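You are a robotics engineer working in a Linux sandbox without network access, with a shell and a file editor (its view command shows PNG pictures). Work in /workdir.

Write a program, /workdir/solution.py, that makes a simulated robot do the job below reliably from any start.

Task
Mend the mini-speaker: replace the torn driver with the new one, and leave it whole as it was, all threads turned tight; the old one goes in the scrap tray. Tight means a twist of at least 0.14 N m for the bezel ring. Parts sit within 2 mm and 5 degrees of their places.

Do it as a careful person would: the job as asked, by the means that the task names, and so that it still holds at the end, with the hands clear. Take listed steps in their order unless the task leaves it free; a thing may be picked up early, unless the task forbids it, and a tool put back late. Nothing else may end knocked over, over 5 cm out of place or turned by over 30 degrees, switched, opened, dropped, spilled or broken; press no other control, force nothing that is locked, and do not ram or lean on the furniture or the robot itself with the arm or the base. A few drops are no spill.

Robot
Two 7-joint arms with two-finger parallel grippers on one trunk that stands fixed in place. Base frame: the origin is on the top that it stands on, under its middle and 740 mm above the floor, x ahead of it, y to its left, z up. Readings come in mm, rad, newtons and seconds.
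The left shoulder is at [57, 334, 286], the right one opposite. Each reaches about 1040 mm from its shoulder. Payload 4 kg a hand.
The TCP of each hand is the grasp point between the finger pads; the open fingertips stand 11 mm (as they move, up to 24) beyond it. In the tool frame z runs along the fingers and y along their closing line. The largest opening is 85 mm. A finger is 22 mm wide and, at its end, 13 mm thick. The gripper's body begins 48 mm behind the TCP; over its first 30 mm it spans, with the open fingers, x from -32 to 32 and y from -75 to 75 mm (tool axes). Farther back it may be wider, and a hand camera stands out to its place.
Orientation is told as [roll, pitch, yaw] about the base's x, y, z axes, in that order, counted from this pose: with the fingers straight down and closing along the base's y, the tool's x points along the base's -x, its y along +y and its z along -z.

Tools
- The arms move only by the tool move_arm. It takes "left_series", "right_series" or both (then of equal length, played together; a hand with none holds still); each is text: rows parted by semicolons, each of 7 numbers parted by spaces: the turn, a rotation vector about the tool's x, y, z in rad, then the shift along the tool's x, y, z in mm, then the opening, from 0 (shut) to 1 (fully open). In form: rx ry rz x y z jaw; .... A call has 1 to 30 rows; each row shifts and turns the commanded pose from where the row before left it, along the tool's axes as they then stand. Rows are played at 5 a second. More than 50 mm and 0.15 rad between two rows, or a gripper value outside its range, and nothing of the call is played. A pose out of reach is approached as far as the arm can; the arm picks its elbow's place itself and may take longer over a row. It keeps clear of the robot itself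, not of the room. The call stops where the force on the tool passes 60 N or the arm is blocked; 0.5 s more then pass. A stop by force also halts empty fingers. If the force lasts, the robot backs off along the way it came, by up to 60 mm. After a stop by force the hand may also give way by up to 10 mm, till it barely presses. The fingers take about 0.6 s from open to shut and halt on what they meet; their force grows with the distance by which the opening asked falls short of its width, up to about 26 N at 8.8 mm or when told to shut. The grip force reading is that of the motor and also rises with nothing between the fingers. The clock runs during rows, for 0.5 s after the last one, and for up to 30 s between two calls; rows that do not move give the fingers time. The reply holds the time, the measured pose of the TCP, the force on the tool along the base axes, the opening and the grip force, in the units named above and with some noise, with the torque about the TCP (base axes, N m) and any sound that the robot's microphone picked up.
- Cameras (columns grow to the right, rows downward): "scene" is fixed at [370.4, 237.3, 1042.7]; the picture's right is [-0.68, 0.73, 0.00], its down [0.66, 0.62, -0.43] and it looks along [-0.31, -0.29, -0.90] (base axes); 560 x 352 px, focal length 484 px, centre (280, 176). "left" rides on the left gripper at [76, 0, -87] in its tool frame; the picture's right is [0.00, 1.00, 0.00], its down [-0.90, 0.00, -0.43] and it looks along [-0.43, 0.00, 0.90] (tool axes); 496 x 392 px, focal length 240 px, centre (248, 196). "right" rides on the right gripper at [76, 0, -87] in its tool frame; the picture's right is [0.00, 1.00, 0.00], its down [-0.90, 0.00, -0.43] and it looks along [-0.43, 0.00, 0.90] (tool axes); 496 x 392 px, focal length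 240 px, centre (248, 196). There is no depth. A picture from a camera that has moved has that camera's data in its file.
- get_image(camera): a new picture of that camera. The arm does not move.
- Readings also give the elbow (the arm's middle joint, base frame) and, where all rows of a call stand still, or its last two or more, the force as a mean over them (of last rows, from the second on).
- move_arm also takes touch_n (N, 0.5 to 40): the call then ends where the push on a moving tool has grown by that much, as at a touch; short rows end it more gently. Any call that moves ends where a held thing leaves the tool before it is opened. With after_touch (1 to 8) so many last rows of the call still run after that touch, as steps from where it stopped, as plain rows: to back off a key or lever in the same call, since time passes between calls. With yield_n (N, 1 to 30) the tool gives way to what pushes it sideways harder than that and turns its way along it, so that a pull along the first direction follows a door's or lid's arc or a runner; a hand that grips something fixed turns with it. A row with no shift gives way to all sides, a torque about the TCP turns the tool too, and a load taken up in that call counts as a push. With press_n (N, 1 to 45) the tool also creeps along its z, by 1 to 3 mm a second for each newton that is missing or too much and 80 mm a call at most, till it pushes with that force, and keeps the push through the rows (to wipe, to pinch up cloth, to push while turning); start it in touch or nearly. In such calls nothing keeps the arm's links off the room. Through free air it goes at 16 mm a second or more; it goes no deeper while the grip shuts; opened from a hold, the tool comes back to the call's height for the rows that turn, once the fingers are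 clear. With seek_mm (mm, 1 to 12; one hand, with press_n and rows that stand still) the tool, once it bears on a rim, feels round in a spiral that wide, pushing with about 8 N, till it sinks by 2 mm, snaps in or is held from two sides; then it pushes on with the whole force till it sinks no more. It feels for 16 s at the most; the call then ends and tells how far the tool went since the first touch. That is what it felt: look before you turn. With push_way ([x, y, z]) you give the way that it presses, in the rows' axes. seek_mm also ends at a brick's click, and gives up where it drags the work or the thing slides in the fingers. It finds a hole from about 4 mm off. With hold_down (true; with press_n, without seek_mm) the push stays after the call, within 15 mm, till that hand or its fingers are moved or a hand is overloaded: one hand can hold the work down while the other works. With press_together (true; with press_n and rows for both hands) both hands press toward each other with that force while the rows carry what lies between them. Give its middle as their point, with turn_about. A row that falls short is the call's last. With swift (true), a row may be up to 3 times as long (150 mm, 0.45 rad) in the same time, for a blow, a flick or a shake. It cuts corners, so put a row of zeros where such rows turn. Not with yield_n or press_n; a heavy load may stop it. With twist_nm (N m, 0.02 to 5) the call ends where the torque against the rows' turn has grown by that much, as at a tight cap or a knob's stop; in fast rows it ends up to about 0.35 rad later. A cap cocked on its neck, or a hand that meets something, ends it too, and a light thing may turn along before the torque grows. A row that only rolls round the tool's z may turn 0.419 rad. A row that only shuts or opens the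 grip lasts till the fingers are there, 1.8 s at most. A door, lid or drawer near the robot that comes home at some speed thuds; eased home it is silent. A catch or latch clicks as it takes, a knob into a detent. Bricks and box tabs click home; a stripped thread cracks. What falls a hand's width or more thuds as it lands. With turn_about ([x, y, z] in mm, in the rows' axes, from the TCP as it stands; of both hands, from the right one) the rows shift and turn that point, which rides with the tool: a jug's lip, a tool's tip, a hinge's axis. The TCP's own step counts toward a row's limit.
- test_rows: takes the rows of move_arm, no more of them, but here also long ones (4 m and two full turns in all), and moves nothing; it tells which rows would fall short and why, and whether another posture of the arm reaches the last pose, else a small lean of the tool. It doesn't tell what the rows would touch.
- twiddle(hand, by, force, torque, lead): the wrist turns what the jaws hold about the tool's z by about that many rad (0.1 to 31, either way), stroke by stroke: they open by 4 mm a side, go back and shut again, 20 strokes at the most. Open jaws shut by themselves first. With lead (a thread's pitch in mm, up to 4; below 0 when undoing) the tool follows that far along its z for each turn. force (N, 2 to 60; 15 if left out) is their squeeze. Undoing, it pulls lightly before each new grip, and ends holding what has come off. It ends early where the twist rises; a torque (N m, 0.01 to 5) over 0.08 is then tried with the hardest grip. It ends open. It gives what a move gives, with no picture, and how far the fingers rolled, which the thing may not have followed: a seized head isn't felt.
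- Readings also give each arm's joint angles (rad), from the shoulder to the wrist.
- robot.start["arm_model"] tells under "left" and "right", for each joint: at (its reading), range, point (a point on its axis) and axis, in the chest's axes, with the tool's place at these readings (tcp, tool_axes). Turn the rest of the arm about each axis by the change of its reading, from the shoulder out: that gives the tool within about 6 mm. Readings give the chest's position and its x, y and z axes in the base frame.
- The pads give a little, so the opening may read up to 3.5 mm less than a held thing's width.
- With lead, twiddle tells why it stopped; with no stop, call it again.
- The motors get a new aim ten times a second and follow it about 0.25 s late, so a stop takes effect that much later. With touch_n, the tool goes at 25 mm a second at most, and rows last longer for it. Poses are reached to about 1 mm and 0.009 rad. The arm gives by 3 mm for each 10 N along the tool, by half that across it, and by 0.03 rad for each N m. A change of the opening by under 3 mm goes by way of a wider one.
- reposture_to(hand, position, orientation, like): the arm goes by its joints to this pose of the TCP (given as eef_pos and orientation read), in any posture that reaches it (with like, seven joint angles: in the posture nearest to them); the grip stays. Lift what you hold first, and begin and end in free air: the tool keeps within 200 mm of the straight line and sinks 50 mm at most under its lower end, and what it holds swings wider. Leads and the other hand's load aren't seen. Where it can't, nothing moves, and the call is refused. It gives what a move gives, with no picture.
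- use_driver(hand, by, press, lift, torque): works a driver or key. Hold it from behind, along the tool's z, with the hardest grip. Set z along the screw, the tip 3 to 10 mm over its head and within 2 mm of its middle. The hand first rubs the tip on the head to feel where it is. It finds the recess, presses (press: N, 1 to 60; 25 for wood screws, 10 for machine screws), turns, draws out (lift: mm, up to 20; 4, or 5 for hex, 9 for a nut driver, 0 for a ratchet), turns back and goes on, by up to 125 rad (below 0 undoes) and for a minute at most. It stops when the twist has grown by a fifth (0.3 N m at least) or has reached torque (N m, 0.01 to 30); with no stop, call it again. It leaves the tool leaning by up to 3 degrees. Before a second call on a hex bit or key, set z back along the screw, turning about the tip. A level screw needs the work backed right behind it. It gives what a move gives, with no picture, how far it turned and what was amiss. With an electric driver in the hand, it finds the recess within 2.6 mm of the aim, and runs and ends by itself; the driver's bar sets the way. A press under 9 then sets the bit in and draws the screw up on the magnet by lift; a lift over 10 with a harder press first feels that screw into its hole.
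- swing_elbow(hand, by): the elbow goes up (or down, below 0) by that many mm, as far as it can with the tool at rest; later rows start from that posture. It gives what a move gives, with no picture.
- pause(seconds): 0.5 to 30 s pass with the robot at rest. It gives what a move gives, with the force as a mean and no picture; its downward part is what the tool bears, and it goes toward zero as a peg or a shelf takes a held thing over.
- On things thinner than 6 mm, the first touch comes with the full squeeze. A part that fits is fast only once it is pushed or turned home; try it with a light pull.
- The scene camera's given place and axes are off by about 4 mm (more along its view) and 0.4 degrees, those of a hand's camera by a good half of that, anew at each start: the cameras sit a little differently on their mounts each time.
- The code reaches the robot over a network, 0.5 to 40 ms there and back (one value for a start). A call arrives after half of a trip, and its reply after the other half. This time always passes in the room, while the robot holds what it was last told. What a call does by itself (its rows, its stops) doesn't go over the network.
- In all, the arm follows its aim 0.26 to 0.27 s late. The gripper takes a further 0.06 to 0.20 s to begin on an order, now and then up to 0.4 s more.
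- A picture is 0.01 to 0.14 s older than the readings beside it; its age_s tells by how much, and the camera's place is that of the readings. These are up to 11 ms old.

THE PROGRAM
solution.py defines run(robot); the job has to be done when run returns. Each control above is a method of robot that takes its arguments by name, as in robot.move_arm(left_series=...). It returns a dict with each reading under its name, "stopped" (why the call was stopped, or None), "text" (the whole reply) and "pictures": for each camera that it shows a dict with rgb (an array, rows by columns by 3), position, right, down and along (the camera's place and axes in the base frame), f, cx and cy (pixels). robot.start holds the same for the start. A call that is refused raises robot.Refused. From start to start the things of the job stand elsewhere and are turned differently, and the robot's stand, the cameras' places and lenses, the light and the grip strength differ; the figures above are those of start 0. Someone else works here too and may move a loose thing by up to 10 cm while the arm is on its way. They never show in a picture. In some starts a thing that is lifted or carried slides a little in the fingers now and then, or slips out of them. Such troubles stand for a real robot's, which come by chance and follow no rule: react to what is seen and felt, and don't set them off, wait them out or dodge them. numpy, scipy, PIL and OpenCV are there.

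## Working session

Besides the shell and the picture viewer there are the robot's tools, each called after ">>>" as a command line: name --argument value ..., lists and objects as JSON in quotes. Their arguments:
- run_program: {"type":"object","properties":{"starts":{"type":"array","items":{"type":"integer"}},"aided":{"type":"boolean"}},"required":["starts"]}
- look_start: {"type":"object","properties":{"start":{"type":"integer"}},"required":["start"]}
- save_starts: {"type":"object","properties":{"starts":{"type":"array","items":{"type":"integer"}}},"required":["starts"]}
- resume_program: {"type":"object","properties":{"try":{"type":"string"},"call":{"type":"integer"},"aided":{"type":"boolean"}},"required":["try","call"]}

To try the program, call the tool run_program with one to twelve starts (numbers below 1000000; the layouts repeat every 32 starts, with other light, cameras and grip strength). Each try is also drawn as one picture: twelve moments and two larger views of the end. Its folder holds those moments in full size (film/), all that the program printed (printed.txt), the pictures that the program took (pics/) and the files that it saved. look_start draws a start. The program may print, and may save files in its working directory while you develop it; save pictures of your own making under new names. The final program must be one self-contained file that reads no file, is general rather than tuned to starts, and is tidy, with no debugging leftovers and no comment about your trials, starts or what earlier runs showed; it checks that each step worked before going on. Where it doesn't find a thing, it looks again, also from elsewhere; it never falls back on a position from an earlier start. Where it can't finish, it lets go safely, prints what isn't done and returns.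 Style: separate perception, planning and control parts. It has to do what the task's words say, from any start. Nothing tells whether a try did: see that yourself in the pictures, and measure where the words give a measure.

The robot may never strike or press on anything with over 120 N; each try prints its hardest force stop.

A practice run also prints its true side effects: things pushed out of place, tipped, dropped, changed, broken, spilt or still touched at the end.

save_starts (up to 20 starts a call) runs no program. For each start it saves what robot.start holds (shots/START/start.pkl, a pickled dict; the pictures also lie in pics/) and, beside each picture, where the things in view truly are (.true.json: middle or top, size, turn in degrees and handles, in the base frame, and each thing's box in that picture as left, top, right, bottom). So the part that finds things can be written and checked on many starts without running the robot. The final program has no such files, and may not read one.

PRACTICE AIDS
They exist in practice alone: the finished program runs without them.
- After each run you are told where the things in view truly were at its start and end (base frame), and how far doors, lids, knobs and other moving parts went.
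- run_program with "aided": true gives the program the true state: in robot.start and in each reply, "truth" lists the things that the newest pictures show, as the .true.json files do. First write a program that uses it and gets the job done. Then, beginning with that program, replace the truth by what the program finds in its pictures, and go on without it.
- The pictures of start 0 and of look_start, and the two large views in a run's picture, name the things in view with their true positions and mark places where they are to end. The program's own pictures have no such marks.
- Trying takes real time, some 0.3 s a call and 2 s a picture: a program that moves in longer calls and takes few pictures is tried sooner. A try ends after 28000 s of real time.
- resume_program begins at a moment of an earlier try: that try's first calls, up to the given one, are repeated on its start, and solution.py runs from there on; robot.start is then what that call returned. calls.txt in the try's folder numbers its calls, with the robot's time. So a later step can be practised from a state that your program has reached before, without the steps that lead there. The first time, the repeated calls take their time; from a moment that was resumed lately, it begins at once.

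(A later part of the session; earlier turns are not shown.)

```bash
cd /workdir; ls; wc -l src/*; cat dev/build.sh; cat src/a_head.py
```

```text
__pycache__
dev
pics
runs
shots
solution.py
src
src_bak1
start0
  194 src/a_head.py
  567 src/b_see.py
  280 src/c_plan.py
  183 src/d_arm.py
  555 src/e_job.py
 1779 total
cd /workdir; cat src/[a-e]_*.py dev/hooks.py > solution.py; python3 -m py_compile solution.py
"""Mend the mini-speaker: swap its torn driver for the new one.

The ring is unscrewed, ring and mesh cap are laid aside, the torn driver goes
into the scrap tray, the new one takes its place, and cap and ring go back on.
To turn the ring, the fingertips press on its top face: the press lets the
table hold the body, so that no hand comes near the speaker's buttons.

Units are mm, rad, N and N m, in the robot's base frame, where the table top is
z = 0. A pose is the vector [x, y, z, roll, pitch, yaw] of the TCP. Its yaw is
not wrapped, so it also tells how far the wrist is wound up.
"""
import itertools
import math
from contextlib import suppress
from functools import partial
from typing import NamedTuple

import cv2
import numpy as np
from scipy import ndimage
from scipy.spatial.transform import Rotation


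class Trouble(Exception):
    """The job cannot go on."""


class Setback(Trouble):
    """A step failed in a way that another try can mend."""


# =============================================================================
# What is known beforehand: the parts and the robot
# =============================================================================

class Part(NamedTuple):
    name: str
    radius: float
    height: float
    seat: float     # height of its foot on the speaker
    tips: float     # height over its foot down to which the fingertips reach in a grip
    lead_in: float  # how far over its seat its foot can first meet the speaker


RING = Part("bezel ring", 29.5, 30.0, 49.0, 8.0, 24.0)
CAP = Part("mesh cap", 24.0, 10.0, 63.0, 2.5, 4.0)
NEW_DRIVER = Part("new driver", 23.5, 27.0, 39.0, 12.5, 15.0)
TORN_DRIVER = Part("torn driver", 23.5, 27.0, 39.0, 4.0, 15.0)
SPEAKER = Part("speaker", 29.5, 76.0, 0.0, 55.0, 0.0)

SHOULDER_HEIGHT = 46.0   # of the speaker's body; the tight ring rests on it
NECK_HEIGHT = 54.0
THREAD_PITCH = 1.5
THREAD_LENGTH = 12.6     # rad from where the thread takes to where it is tight
SPEAKER_WEIGHT = 2.4
TRAY = "scrap tray"
TRAY_WALL = 7.0
TRAY_SIZE = (130.0, 100.0)
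TRAY_HEIGHT = 28.0
TRAY_FLOOR = 4.0

FULL_OPENING = 85.0
FINGER_WIDTH = 22.0
WRIST_LENGTH = 310.0
FINGERS_DOWN = np.diag([-1.0, 1.0, -1.0])


def tip_length(opening):
    """How far the fingertips stand beyond the TCP at this opening."""
    return float(np.interp(opening, [0, 47, 59, 75, 85], [23.8, 21.3, 19.2, 14.8, 10.7]))


def pose_at(xy, z, yaw, roll=0.0, pitch=0.0):
    return np.array([xy[0], xy[1], z, roll, pitch, yaw], float)


def tool_axes(poses):
    """The tool's axes as matrix columns, for one pose or an array of poses."""
    return Rotation.from_euler("xyz", np.asarray(poses)[..., 3:]).as_matrix() @ FINGERS_DOWN


def raised(pose, by):
    return pose + np.array([0, 0, by, 0, 0, 0], float)


def at_height(pose, z):
    return raised(pose, z - pose[2])


def wrapped(angle):
    return (angle + math.pi) % (2 * math.pi) - math.pi


def distance(a, b):
    """Distance between two places, seen from above."""
    return math.hypot(a[0] - b[0], a[1] - b[1])


class Cylinder(NamedTuple):
    """An upright cylinder that stands on the table."""
    centre: np.ndarray
    radius: float
    top: float

    def gap(self, points):
        across = np.hypot(points[..., 0] - self.centre[0], points[..., 1] - self.centre[1])
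        return corner_gap(across - self.radius, points[..., 2] - self.top)

    def top_rim(self):
        return np.array([[self.centre[0] + self.radius * math.cos(angle),
                          self.centre[1] + self.radius * math.sin(angle), self.top]
                         for angle in np.arange(20) * math.pi / 10])


class Block(NamedTuple):
    """A box that stands on the table, turned about the vertical."""
    centre: np.ndarray
    size: tuple
    turn: float
    top: float

    def inset(self, points):
        """How far the points lie inside the outline, seen from above."""
        dx, dy = points[..., 0] - self.centre[0], points[..., 1] - self.centre[1]
        cos, sin = math.cos(self.turn), math.sin(self.turn)
        return -corner_gap(np.abs(cos * dx + sin * dy) - self.size[0] / 2,
                           np.abs(cos * dy - sin * dx) - self.size[1] / 2)

    def gap(self, points):
        return corner_gap(-self.inset(points), points[..., 2] - self.top)


class Tray(Block):
    """An open box: only its walls are in the way."""

    def gap(self, points):
        beside = np.abs(self.inset(points) - TRAY_WALL / 2) - TRAY_WALL / 2
        return corner_gap(beside, points[..., 2] - self.top)


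class Rod(NamedTuple):
    foot: np.ndarray
    head: np.ndarray
    radius: float

    def gap(self, points):
        axis = self.head - self.foot
        along = np.clip((points - self.foot) @ axis / (axis @ axis), 0, 1)
        return np.linalg.norm(points - self.foot - along[..., None] * axis, axis=-1) - self.radius


def corner_gap(a, b):
    """Signed distance to a square corner, from the distances to its two faces."""
    return np.hypot(np.maximum(a, 0), np.maximum(b, 0)) + np.minimum(np.maximum(a, b), 0)


# The robot's camera mast and the feet of its arms stand among the parts.
ROBOT_BODY = (
    Cylinder(np.zeros(2), 50.0, 50.0),
    Block(np.array([-21.0, 0.0]), (188.0, 54.0), 0.0, 112.0),
    Rod(np.array([0.0, 0.0, 110.0]), np.array([-180.0, 0.0, 810.0]), 23.0),
    Cylinder(np.array([57.0, 334.0]), 62.0, 380.0),
    Cylinder(np.array([57.0, -334.0]), 62.0, 380.0),
)


def hand_boxes(opening):
    """Boxes (x, y and z ranges in the tool frame) that enclose fingers, hand and cameras."""
    tip, half = tip_length(opening), opening / 2
    fingers = [((-11.5, 11.5), (half, half + 13), (tip - 38, tip)),
               ((-19.5, 19.5), (half - 2, half + 24), (tip - 52, tip - 38)),
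               ((-19.5, 19.5), (0, half + 33), (-78, tip - 52))]
    mirrored = [(x, (-y[1], -y[0]), z) for x, y, z in fingers]
    return fingers + mirrored + [((-32, 32), (-40, 40), (-100, -48)),
                                 ((32, 98), (-17, 17), (-114, -70)),
                                 ((-64, 40), (-34, 34), (-145, -98)),
                                 ((-42, 80), (-47, 47), (-185, -135)),
                                 ((-42, 42), (-42, 42), (-350, -185))]


class Load(NamedTuple):
    """A part in the fingers, with the middle of its foot and its upward axis in the tool frame."""
    part: Part
    foot: np.ndarray
    axis: np.ndarray
    width: float

    def rims(self, heights):
        """Points around the part at these heights over its foot, in the tool frame."""
        across = np.cross([0.0, 1.0, 0.0], self.axis)
        across /= np.linalg.norm(across)
        angles = np.linspace(0, 2 * math.pi, 16, endpoint=False)[:, None]
        rim = np.cos(angles) * across + np.sin(angles) * np.cross(self.axis, across)
        return np.vstack([self.foot + h * self.axis + self.part.radius * rim for h in heights])
```

```bash
cd /workdir; cat src/b_see.py
```

```text
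# =============================================================================
# Perception
# =============================================================================

TABLE_COLOUR = np.array([0.845, 1.0, 0.865], np.float32)
FULL_CONTRAST = {"light": 0.16, "green": 0.04, "teal": 0.10}
GOOD_FIT = 0.72
FAIR_FIT = 0.6
SEAT_TOLERANCE = 1.8
CLOSE_VIEW = 310.0
WORK_AREA = (np.array([150.0, 0.0]), (220.0, 350.0))   # middle and half sides


def colour_cues(rgb):
    """Brightness, and how much greener and bluer than grey each pixel is."""
    red, green, blue = np.moveaxis(rgb, -1, 0)
    return {"light": (red + green + blue) / 3, "green": green - (red + blue) / 2,
            "teal": blue - red}


def balanced(rgb):
    """The picture scaled so that the table, its greenest large surface, has its known colour."""
    rgb = np.asarray(rgb, np.float32)
    small = cv2.blur(rgb, (5, 5))[::4, ::4]
    cues = colour_cues(small)
    green = cues["green"] / (cues["light"] + 1)
    plain = (cues["light"] > 25) & (np.abs(cues["teal"]) < 0.3 * cues["light"]) & (green < 0.35)
    if plain.sum() < 50:
        return rgb / 128
    table = plain & (green > np.percentile(green[plain], 90) - 0.04)
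    return rgb * TABLE_COLOUR / np.median(small[table], axis=0)


def colour_classes(rgb):
    """For each colour of the job, a picture of where it shows."""
    rgb = cv2.GaussianBlur(rgb, (0, 0), 0.8)
    cues = colour_cues(rgb)
    light = cues["light"]
    green, teal = cues["green"] / (light + 0.04), cues["teal"] / (light + 0.04)
    red, rest = rgb[..., 0], rgb[..., 1:].max(axis=-1)
    yellow = rgb[..., 1] - rgb[..., 2]
    return {"table": (green > 0.085) & (green < 0.3) & (np.abs(teal) < 0.16) & (light > 0.2),
            "dark": (light < 0.62) & (green < 0.11) & (np.abs(teal) < 0.2),
            "grey": (light < 0.85) & (green < 0.09) & (np.abs(teal) < 0.2),
            "metal": (light > 0.4) & (green < 0.1) & (np.abs(teal) < 0.15),
            "teal": teal > 0.2,
            "brown": (teal < -0.2) & (green < 0.1) & (red < 1.75 * rest + 0.05),
            "red": (red > 1.25 * rest + 0.04) & (yellow < 0.3 * (red - rest))}


class Camera(NamedTuple):
    position: np.ndarray
    axes: np.ndarray    # rows: right, down, along
    focal: float
    centre: np.ndarray

    def project(self, points):
        local = (points - self.position) @ self.axes.T
        return self.centre + self.focal * local[..., :2] / np.maximum(local[..., 2:], 1.0)

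    def remounted(self, error):
        """The camera shifted (3 values) and turned (3 values) along its own axes."""
        turn = Rotation.from_rotvec(error[3:]).as_matrix()
        return self._replace(position=self.position + error[:3] @ self.axes,
                             axes=turn.T @ self.axes)

    def in_frame(self, origin, axes):
        """The same camera, told in another frame."""
        return self._replace(position=(self.position - origin) @ axes, axes=self.axes @ axes)


def camera_of(picture):
    return Camera(np.array(picture["position"], float),
                  np.array([picture[key] for key in ("right", "down", "along")], float),
                  picture["f"], np.array([picture["cx"], picture["cy"]]) - 0.5)


class View:
    """A picture with its camera, its colour cues and what the hand hides in it."""

    def __init__(self, rgb, camera):
        rgb = balanced(rgb)
        self.camera = camera
        self.cues = colour_cues(cv2.GaussianBlur(rgb, (0, 0), 0.6))
        self.classes = colour_classes(rgb)
        self.clear = np.ones(rgb.shape[:2], np.uint8)

    def hide(self, pixels):
        """Marks all that lies between these pixels as hidden."""
        outline = cv2.convexHull(np.clip(pixels, -4000, 4000).round().astype(np.int32))
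        cv2.fillConvexPoly(self.clear, outline, 0)
        cv2.polylines(self.clear, [outline], True, 0, 5)

    def lookup(self, layer, pixels):
        """The layer's values at the nearest pixels; zero outside the picture."""
        columns, rows = np.moveaxis(np.rint(pixels).astype(int), -1, 0)
        inside = (rows >= 3) & (columns >= 3) & (rows < layer.shape[0] - 3) \
            & (columns < layer.shape[1] - 3)
        return layer[rows * inside, columns * inside] * inside

    def sample(self, cue, pixels):
        return ndimage.map_coordinates(self.cues[cue], [pixels[..., 1], pixels[..., 0]],
                                       order=1, mode="nearest")

    def sees(self, points, solids=()):
        """Which points are in the picture, with neither the hand nor a solid before them."""
        seen = self.lookup(self.clear, self.camera.project(points)) > 0
        if solids:
            shares = np.linspace(0.0, 1.0, 28)[1:].reshape(-1, *[1] * points.ndim) ** 1.5
            rays = points + shares * (self.camera.position - points)
            for solid in solids:
                seen &= solid.gap(rays).min(axis=0) > 1.0
        return seen


class Rim(NamedTuple):
    """A circular edge of a part. Going outward in the picture, its cue rises or falls."""
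    radius: float
    height: float
    cue: str
    rise: int
    side: int = 0        # it shows all round (0), only facing the camera (1) or only behind (-1)
    sharp: bool = True   # exact enough to measure by


class Band(NamedTuple):
    """A circle on a part's surface that has one colour."""
    radius: float
    height: float
    colour: str
    side: int = 0


class Shape(NamedTuple):
    """How a round thing looks. Its blinds are cylinders (radius, foot, top) that hide marks."""
    rims: tuple
    bands: tuple
    blinds: tuple = ()


DRIVER_RIMS = (Rim(18.65, 27.0, "light", 1), Rim(23.5, 24.0, "green", 1, -1, sharp=False))
CAP_RIMS = (Rim(23.7, 10.0, "light", 1, -1), Rim(23.7, 0.0, "light", 1, 1))
CAP_BANDS = (Band(3.0, 10.0, "grey"), Band(12.0, 10.0, "grey"), Band(21.5, 10.0, "grey"))
SHAPES = {
    RING: Shape((Rim(19.7, 30.0, "green", -1), Rim(29.4, 29.3, "green", 1)),
                (Band(22.5, 30.0, "metal"), Band(26.5, 30.0, "metal"))),
    CAP: Shape(CAP_RIMS + (Rim(23.7, 10.0, "green", 1, -1, sharp=False),), CAP_BANDS),
    NEW_DRIVER: Shape(DRIVER_RIMS + (Rim(4.2, 22.0, "light", -1, sharp=False),),
                      (Band(10.0, 25.0, "dark"), Band(15.0, 26.0, "dark"))),
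    TORN_DRIVER: Shape(DRIVER_RIMS[:1] + (Rim(15.8, 26.0, "light", -1, sharp=False),),
                       (Band(3.0, 25.0, "brown"), Band(21.5, 25.0, "brown"))),
    SPEAKER: Shape((Rim(19.7, 76.0, "light", 1), Rim(29.4, 75.3, "green", 1),
                    Rim(29.5, 45.5, "teal", 1, 1, sharp=False)),
                   (Band(8.0, 74.0, "dark"), Band(14.0, 74.0, "dark"), Band(24.5, 76.0, "metal"),
                    Band(29.5, 30.0, "teal", 1))),
}
# The speaker without its ring, whatever else is on it.
OPEN_BODY = Shape((Rim(29.5, 46.0, "teal", -1), Rim(25.0, 46.0, "teal", 1, 1)),
                  (Band(27.3, 46.0, "teal"),),
                  ((25.0, 46.0, 54.0), (24.0, 54.0, 73.0)))
# On the speaker, the cap may have no table behind it, and it shows through the ring.
SEATED_SHAPES = {
    **SHAPES,
    CAP: Shape(CAP_RIMS, tuple(band._replace(colour="dark") for band in CAP_BANDS)),
    RING: Shape((Rim(19.7, 30.0, "light", 1), Rim(29.4, 29.3, "green", 1)),
                (Band(8.0, 25.0, "dark"), Band(24.5, 30.0, "metal"))),
}


def mark_points(mark, shape, feet, eye, count):
    """Points of a rim or band for each foot place, and which of them the shape itself shows."""
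    angles = np.linspace(0, 2 * math.pi, count, endpoint=False)
    outward = np.stack([np.cos(angles), np.sin(angles), np.zeros(count)], axis=1)
    offsets = mark.radius * outward + [0, 0, mark.height]
    points = feet[..., None, :] + offsets
    sight = eye - points
    slope = sight[..., :2] / np.maximum(sight[..., 2:], 1.0)
    facing = (slope * outward[:, :2]).sum(axis=-1)
    shown = {0: np.ones_like(facing, bool), 1: facing > 0.08, -1: facing < 0.0}[mark.side]
    for radius, foot, top in shape.blinds:
        if mark.radius > radius + 0.5:
            nearest = -mark.radius * facing / ((slope ** 2).sum(axis=-1) + 1e-9)
            climb = np.clip(nearest, foot - mark.height, top - mark.height)
            passing = np.linalg.norm(offsets[:, :2] + climb[..., None] * slope, axis=-1)
            shown &= passing > radius + 1.2
    return points, outward, shown


def shares_of(values, shown):
    """Mean of the values that are shown, and a weight that falls where few are."""
    count = shown.sum(axis=-1)
    return (values * shown).sum(axis=-1) / np.maximum(count, 1), \
        np.minimum(count / shown.shape[-1] / 0.3, 1.0)


def weighted_mean(shares):
    values, weights = np.array(shares).swapaxes(0, 1)
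    return (values * weights).sum(axis=0) / np.maximum(weights.sum(axis=0), 0.6 * len(shares))


def band_shares(view, shape, feet, solids=()):
    shares = []
    for band in shape.bands:
        points, _, shown = mark_points(band, shape, feet, view.camera.position, 14)
        right = view.lookup(view.classes[band.colour], view.camera.project(points))
        shares.append(shares_of(right, shown & view.sees(points, solids)))
    return shares


def rim_shares(view, shape, feet, reach):
    """How well the contrast across each rim fits, judged from reach inside and outside it."""
    shares = []
    for rim in shape.rims:
        points, outward, shown = mark_points(rim, shape, feet, view.camera.position, 24)
        inner, outer = (view.camera.project(points + way * reach * outward) for way in (-1, 1))
        light = view.sample("light", inner) + view.sample("light", outer) + 0.1
        contrast = rim.rise * (view.sample(rim.cue, outer) - view.sample(rim.cue, inner)) / light
        shares.append(shares_of(np.clip(contrast / FULL_CONTRAST[rim.cue], -1, 1),
                                shown & view.sees(points)))
    return shares


class Trace(NamedTuple):
    """Where the points of a rim were found in a picture."""
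    offsets: np.ndarray   # the points, from the part's foot
    pixels: np.ndarray
    normals: np.ndarray
    looked_for: float     # share of the rim that was in sight
    found: float          # share of the rim that was found

    def misses(self, camera, foot):
        pixels = camera.project(foot + self.offsets)
        return ((pixels - self.pixels) * self.normals).sum(axis=1)


def trace_rim(view, shape, rim, foot, reach, solids):
    """Looks across a rim, reach pixels to either side, for the edge that it makes."""
    count = 72
    camera = view.camera.in_frame(foot, np.eye(3))
    offsets, outward, shown = mark_points(rim, shape, np.zeros(3), camera.position, count)
    shown &= view.sees(foot + offsets, solids)
    pixels = camera.project(offsets)
    along = np.roll(pixels, -1, axis=0) - np.roll(pixels, 1, axis=0)
    along /= np.linalg.norm(along, axis=1, keepdims=True) + 1e-9
    normals = along[:, ::-1] * [1, -1]
    normals *= np.sign(((camera.project(offsets + outward) - pixels) * normals).sum())

    across = np.arange(-reach - 1.5, reach + 1.6, 0.5)
    grid = pixels[:, None, None] + across[:, None, None] * normals[:, None, None] \
        + np.array([-1.0, 0.0, 1.0])[:, None] * along[:, None, None]
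    profile = view.sample(rim.cue, grid).mean(axis=2)
    light = 2 * view.sample("light", grid).mean(axis=(1, 2)) + 0.1
    slope = rim.rise * (profile[:, 4:] - profile[:, :-4])
    peak = slope[:, 1:-1].argmax(axis=1) + 1
    before, top, after = (slope[np.arange(count), peak + step] for step in (-1, 0, 1))
    found = shown & (top >= np.maximum(before, after)) \
        & (top / light > 0.3 * FULL_CONTRAST[rim.cue])
    shift = across[peak + 2] + 0.25 * (after - before) / np.maximum(2 * top - before - after, 1e-6)
    return Trace(offsets[found], (pixels + shift[:, None] * normals)[found], normals[found],
                 shown.mean(), found.mean())


def robust_fit(misses, start, spread, rounds=6):
    """The values near start (give or take spread) for which the misses, in pixels, are least."""
    values, spread = np.array(start, float), np.array(spread, float)
    for _ in range(rounds):
        now = misses(values)
        slopes = np.stack([(misses(values + step) - now) / 1e-3
                           for step in 1e-3 * np.diag(spread)], axis=1)
        weights = 1.0 / (1.0 + (now / 0.5) ** 2)
        normal = slopes.T @ (slopes * weights[:, None]) + np.eye(len(values))
        pull = slopes.T @ (weights * now) + (values - start) / spread
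        values = values - spread * np.linalg.solve(normal, pull)
    return values


class Sighting(NamedTuple):
    foot: np.ndarray
    quality: float   # 1 where every mark of the shape is seen in its place


def fit_quality(view, shape, foot, solids):
    traces = [trace_rim(view, shape, rim, foot, 1.0 if rim.sharp else 2.0, solids)
              for rim in shape.rims]
    rims = [(t.found / max(t.looked_for, 1e-3), min(t.looked_for / 0.3, 1.0)) for t in traces]
    return float(min(weighted_mean(rims),
                     0.2 + weighted_mean(band_shares(view, shape, foot, solids))))


def measure(view, shape, foot, solids, height_spread):
    """Fits a shape that is known to be within a few pixels of this foot place."""
    height = foot[2]
    for reach in (3.5, 2.0, 1.5):
        traces = [trace_rim(view, shape, rim, foot, reach, solids)
                  for rim in shape.rims if rim.sharp]
        foot = robust_fit(
            lambda place: np.concatenate([t.misses(view.camera, place) for t in traces]),
            [foot[0], foot[1], height], [10.0, 10.0, height_spread])
    return Sighting(foot, fit_quality(view, shape, foot, solids))


def grid_around(centre, span, step):
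    ticks = [np.arange(-half, half + step / 2, step) for half in np.broadcast_to(span, 2)]
    return np.stack(np.meshgrid(*ticks, indexing="ij"), axis=-1) + centre[:2]


def search(view, shape, feet, solids, height_spread):
    """Sightings of a shape at or near any of these foot places, the best first."""
    colour = weighted_mean(band_shares(view, shape, feet))
    likely = np.argsort(-colour)[:4000]
    feet = feet[likely]
    score = colour[likely] + 2 * weighted_mean(rim_shares(view, shape, feet, 2.0))
    sightings = []
    while len(sightings) < 4 and score.max() > 1.0:
        foot = feet[score.argmax()]
        score[np.linalg.norm(feet - foot, axis=1) < 12] = 0
        sightings.append(measure(view, shape, foot, solids, height_spread))
    return sorted(sightings, key=lambda sighting: -sighting.quality)


def find_rust(view, feet):
    """Which of these places has the rusty torn driver, however it lies; None if none has."""
    inside, around = (weighted_mean(band_shares(
        view, Shape((), tuple(Band(radius, 18.0, "brown") for radius in radii)), feet))
        for radii in ((4.0, 11.0, 18.0), (40.0,)))
    score = inside - 2 * around
    if score.max() < 0.6:
        return None
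    near = np.linalg.norm(feet - feet[score.argmax()], axis=1) < 20
    return feet[near & (score > score.max() - 0.1)].mean(axis=0)


def find_tray(view, solids):
    """The red tray, as the rectangle that covers most red and least else; None if not seen."""
    step = 2.5
    places = grid_around(*WORK_AREA, step)
    points = np.dstack([places, np.full(places.shape[:2], TRAY_HEIGHT)])
    seen = view.sees(points)
    red = view.lookup(view.classes["red"], view.camera.project(points)) & seen
    near = ndimage.binary_dilation(red, iterations=16) & seen
    seen[near] = view.sees(points[near], solids)
    evidence = np.where(red, 1.0, -1.0).astype(np.float32) * seen
    window = grid_around(np.zeros(2), 85.0, step)
    best_score, best = 0.0, None
    for turn in np.arange(0, math.pi, math.pi / 36):
        cover = Tray(np.zeros(2), TRAY_SIZE, turn, TRAY_HEIGHT).inset(window) > 0
        scores = cv2.filter2D(evidence, -1, cover.astype(np.float32) / cover.sum(),
                              borderType=cv2.BORDER_CONSTANT)
        if scores.max() > best_score:
            best_score = scores.max()
            best = Tray(places[scores > best_score - 0.005].mean(axis=0), TRAY_SIZE, turn,
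                        TRAY_HEIGHT)
    return best if best_score > 0.4 else None


class Eye:
    """One hand's camera, and the error of its mount."""

    MOUNT_SPREAD = (3.0, 3.0, 6.0, 0.005, 0.005, 0.005)

    def __init__(self, start, hand):
        pose = np.array([*start[f"{hand}_eef_pos"], *start[f"{hand}_orientation"]], float)
        self.in_tool = camera_of(start["pictures"][hand]).in_frame(pose[:3], tool_axes(pose))
        self.error = np.zeros(6)
        self.calibrated = False

    def view(self, picture, opening, load):
        """The picture as a view of the room, in which the hand and its load are marked."""
        view = View(picture["rgb"], camera_of(picture).remounted(self.error))
        camera = self.in_tool.remounted(self.error)
        for box in hand_boxes(opening)[:7]:
            view.hide(camera.project(np.array(list(itertools.product(*box)), float)))
        if load:
            view.hide(camera.project(load.rims([0, load.part.height])))
        return view

    def calibrate(self, sightings, shape, height, solids):
        """Finds the mount's error from (view, foot) pairs of one thing that stood still.

        Tells whether the views then agree on the thing's place."""
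        traced = [(view.camera, trace_rim(view, shape, rim, foot, 1.5, solids))
                  for view, foot in sightings for rim in shape.rims if rim.sharp]

        def misses(values):
            foot = np.append(values[6:], height)
            return [trace.misses(camera.remounted(values[:6]), foot) for camera, trace in traced]

        place = np.mean([foot[:2] for _, foot in sightings], axis=0)
        values = robust_fit(lambda values: np.concatenate(misses(values)),
                            [*np.zeros(6), *place], [*self.MOUNT_SPREAD, 20.0, 20.0], rounds=20)
        if max(np.abs(miss).mean() for miss in misses(values) if len(miss) > 15) < 0.9:
            self.error, self.calibrated = self.error + values[:6], True
        return self.calibrated


class TableMap:
    """Where the table was seen bare, and where something unknown stands on it."""

    STEP = 5.0
    SLOPE = 2.2       # unknown things are taken to rise this steeply, as the leaflet does
    TALLEST = 275.0

    def __init__(self):
        self.places = grid_around(np.array([200.0, 0.0]), (400.0, 500.0), self.STEP)
        self.bare = np.zeros(self.places.shape[:2], bool)
        self.covered = np.zeros_like(self.bare)
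        self.explained = np.zeros_like(self.bare)
        self.depth = np.full(self.bare.shape, 1000.0)

    def note(self, view, solids, tray):
        points = np.dstack([self.places, np.zeros(self.bare.shape)])
        framed = view.sees(points)
        green = view.lookup(view.classes["table"], view.camera.project(points)) & framed
        self.bare |= green
        rest = framed & ~self.bare
        shaded = np.zeros_like(rest)
        shaded[rest] = ~view.sees(points[rest], solids)
        shaded = ndimage.binary_dilation(shaded, iterations=2)
        self.explained |= shaded
        self.covered |= rest & ~shaded
        if tray:
            self.explained |= tray.inset(points) > -10
            self.covered &= tray.inset(points) <= -10
        unknown = ~self.bare & (self.covered | ~self.explained)
        unknown = ndimage.binary_opening(unknown, np.ones((4, 4)), border_value=1)
        self.depth = self.STEP * (ndimage.distance_transform_edt(unknown)
                                  - ndimage.distance_transform_edt(~unknown))

    def at(self, layer, points):
        cells = np.rint((points[..., :2] - self.places[0, 0]) / self.STEP).astype(int)
        cells = np.clip(cells, 0, np.array(layer.shape) - 1)
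        return layer[cells[..., 0], cells[..., 1]]

    def gap(self, points):
        over = points[..., 2] - self.SLOPE * self.at(self.depth, points)
        return np.maximum(over / math.hypot(1, self.SLOPE), points[..., 2] - self.TALLEST)

    def bare_radius(self, points):
        """How far around these places the table is bare."""
        bare = ndimage.binary_closing(self.bare, np.ones((3, 3)))
        return self.at(self.STEP * ndimage.distance_transform_edt(bare), points)


class World:
    """What is known about the things on the table; each new picture corrects it."""

    def __init__(self):
        self.stack = [TORN_DRIVER, CAP, RING]              # on the speaker, from below
        self.places = {SPEAKER: None, NEW_DRIVER: None}    # feet of the loose things, if known
        self.misfits = {}          # parts that missed their seats, with how far they are off
        self.refused = None        # the part that has last failed to go into its seat
        self.ring_fast = True      # whether the ring is on its thread
        self.tray = None
        self.table = TableMap()
        self.idle_arm = []

    def take_up(self, part):
        self.places.pop(part, None)
        if part in self.stack:
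            self.stack.remove(part)

    def put(self, part, foot):
        """Notes that a part stands loose with its foot here, or with None that it is lost."""
        self.take_up(part)
        self.misfits.pop(part, None)
        self.places[part] = foot

    def note_refusal(self, part):
        """If a part twice fails to go into its seat, the one beneath counts as a misfit."""
        if part is self.refused and self.stack:
            self.misfits[self.stack[-1]] = np.zeros(3)
        self.refused = None if part is self.refused else part

    def height_of(self, part):
        if part is not SPEAKER:
            return part.height
        return self.stack[-1].seat + self.stack[-1].height if self.stack else NECK_HEIGHT

    def shape_of(self, part):
        return OPEN_BODY if part is SPEAKER and RING not in self.stack else SHAPES[part]

    def solids(self, ignore=()):
        solids = [Cylinder(foot[:2], part.radius, foot[2] + self.height_of(part))
                  for part, foot in self.places.items() if foot is not None and part not in ignore]
        return [*ROBOT_BODY, *solids, *([self.tray] if self.tray else [])]

    def obstacles(self, ignore=()):
        return [*self.solids(ignore), self.table, *self.idle_arm]

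    def in_tray(self, part):
        foot = self.places.get(part)
        return foot is not None and self.tray is not None and self.tray.inset(foot) > 15

    def floor(self, centre, span):
        """Places on the table or in the tray, within span of a centre."""
        places = grid_around(centre, span, 2.5).reshape(-1, 2)
        inside = self.tray.inset(places) > 0 if self.tray else np.zeros(len(places))
        return np.column_stack([places, TRAY_FLOOR * inside])

    def sight(self, view, part, feet, height_spread):
        """The part's foot, if it is seen standing free near one of these places."""
        solids = self.solids([part])
        for foot, quality in search(view, self.shape_of(part), feet, solids, height_spread):
            free = all(solid.gap(foot) > part.radius - 12 for solid in solids)
            if quality > GOOD_FIT and free:
                return foot
        return find_rust(view, feet) if part is TORN_DRIVER else None

    def fit_on_speaker(self, view, part):
        """The best sighting of a part near its seat, with its foot told from that seat."""
        seat = np.append(self.places[SPEAKER][:2], part.seat)
        shape, solids = SEATED_SHAPES[part], self.solids([SPEAKER])
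        sightings = [measure(view, shape, np.append(spot, part.seat), solids, 1.5)
                     for spot in grid_around(seat, 5.0, 5.0).reshape(-1, 2)]
        return max((Sighting(foot - seat, quality - 0.02 * distance(foot, seat))
                    for foot, quality in sightings), key=lambda sighting: sighting.quality)

    def check_seat(self, view, part):
        """Notes how a part sits on the speaker. Unless it is seen there closely, it is lost."""
        self.put(part, None)
        speaker = self.places[SPEAKER]
        if speaker is None or np.linalg.norm(view.camera.position - speaker) > CLOSE_VIEW:
            return
        offset, quality = self.fit_on_speaker(view, part)
        beneath = self.fit_on_speaker(view, self.stack[-1]).quality if self.stack else 0.0
        note("seated", part.name, offset, quality, beneath)
        if quality > max(beneath, FAIR_FIT):
            self.take_up(part)
            self.stack.append(part)
            self.ring_fast |= part is RING
            if math.hypot(*offset[:2]) > SEAT_TOLERANCE or offset[2] > 2.5:
                self.misfits[part] = offset

    def follow(self, view, part, height_spread):
        """Corrects a part's place from a view, and tells whether it shows there."""
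        foot = self.places[part]
        if foot is not None:
            top = Cylinder(foot, part.radius, foot[2] + self.height_of(part)).top_rim()
            in_sight = view.sees(top, self.solids([part])).mean()
            if in_sight < 0.3:
                return False
            foot = self.sight(view, part, self.floor(foot, 10.0), height_spread)
            if foot is None and in_sight < 0.9:
                return False
        if foot is None:
            foot = self.sight(view, part, self.floor(*WORK_AREA), height_spread)
        self.places[part] = foot
        return foot is not None

    def update(self, view, calibrated):
        """Corrects the places from a view, and returns the things that it shows."""
        seen = set()
        for part in [part for part, foot in self.places.items() if foot is None]:
            if part is not SPEAKER and self.height_of(SPEAKER) <= part.seat + part.lead_in:
                self.check_seat(view, part)
        tray = find_tray(view, [solid for solid in self.solids() if solid is not self.tray])
        if tray:
            self.tray = tray
            seen.add(TRAY)
        for part in self.places:
            on_thread = part is SPEAKER and RING in self.stack
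            if self.follow(view, part, 6.0 if not calibrated else 2.0 if on_thread else 0.05):
                seen.add(part)
        self.table.note(view, self.solids(), self.tray)
        return seen
```

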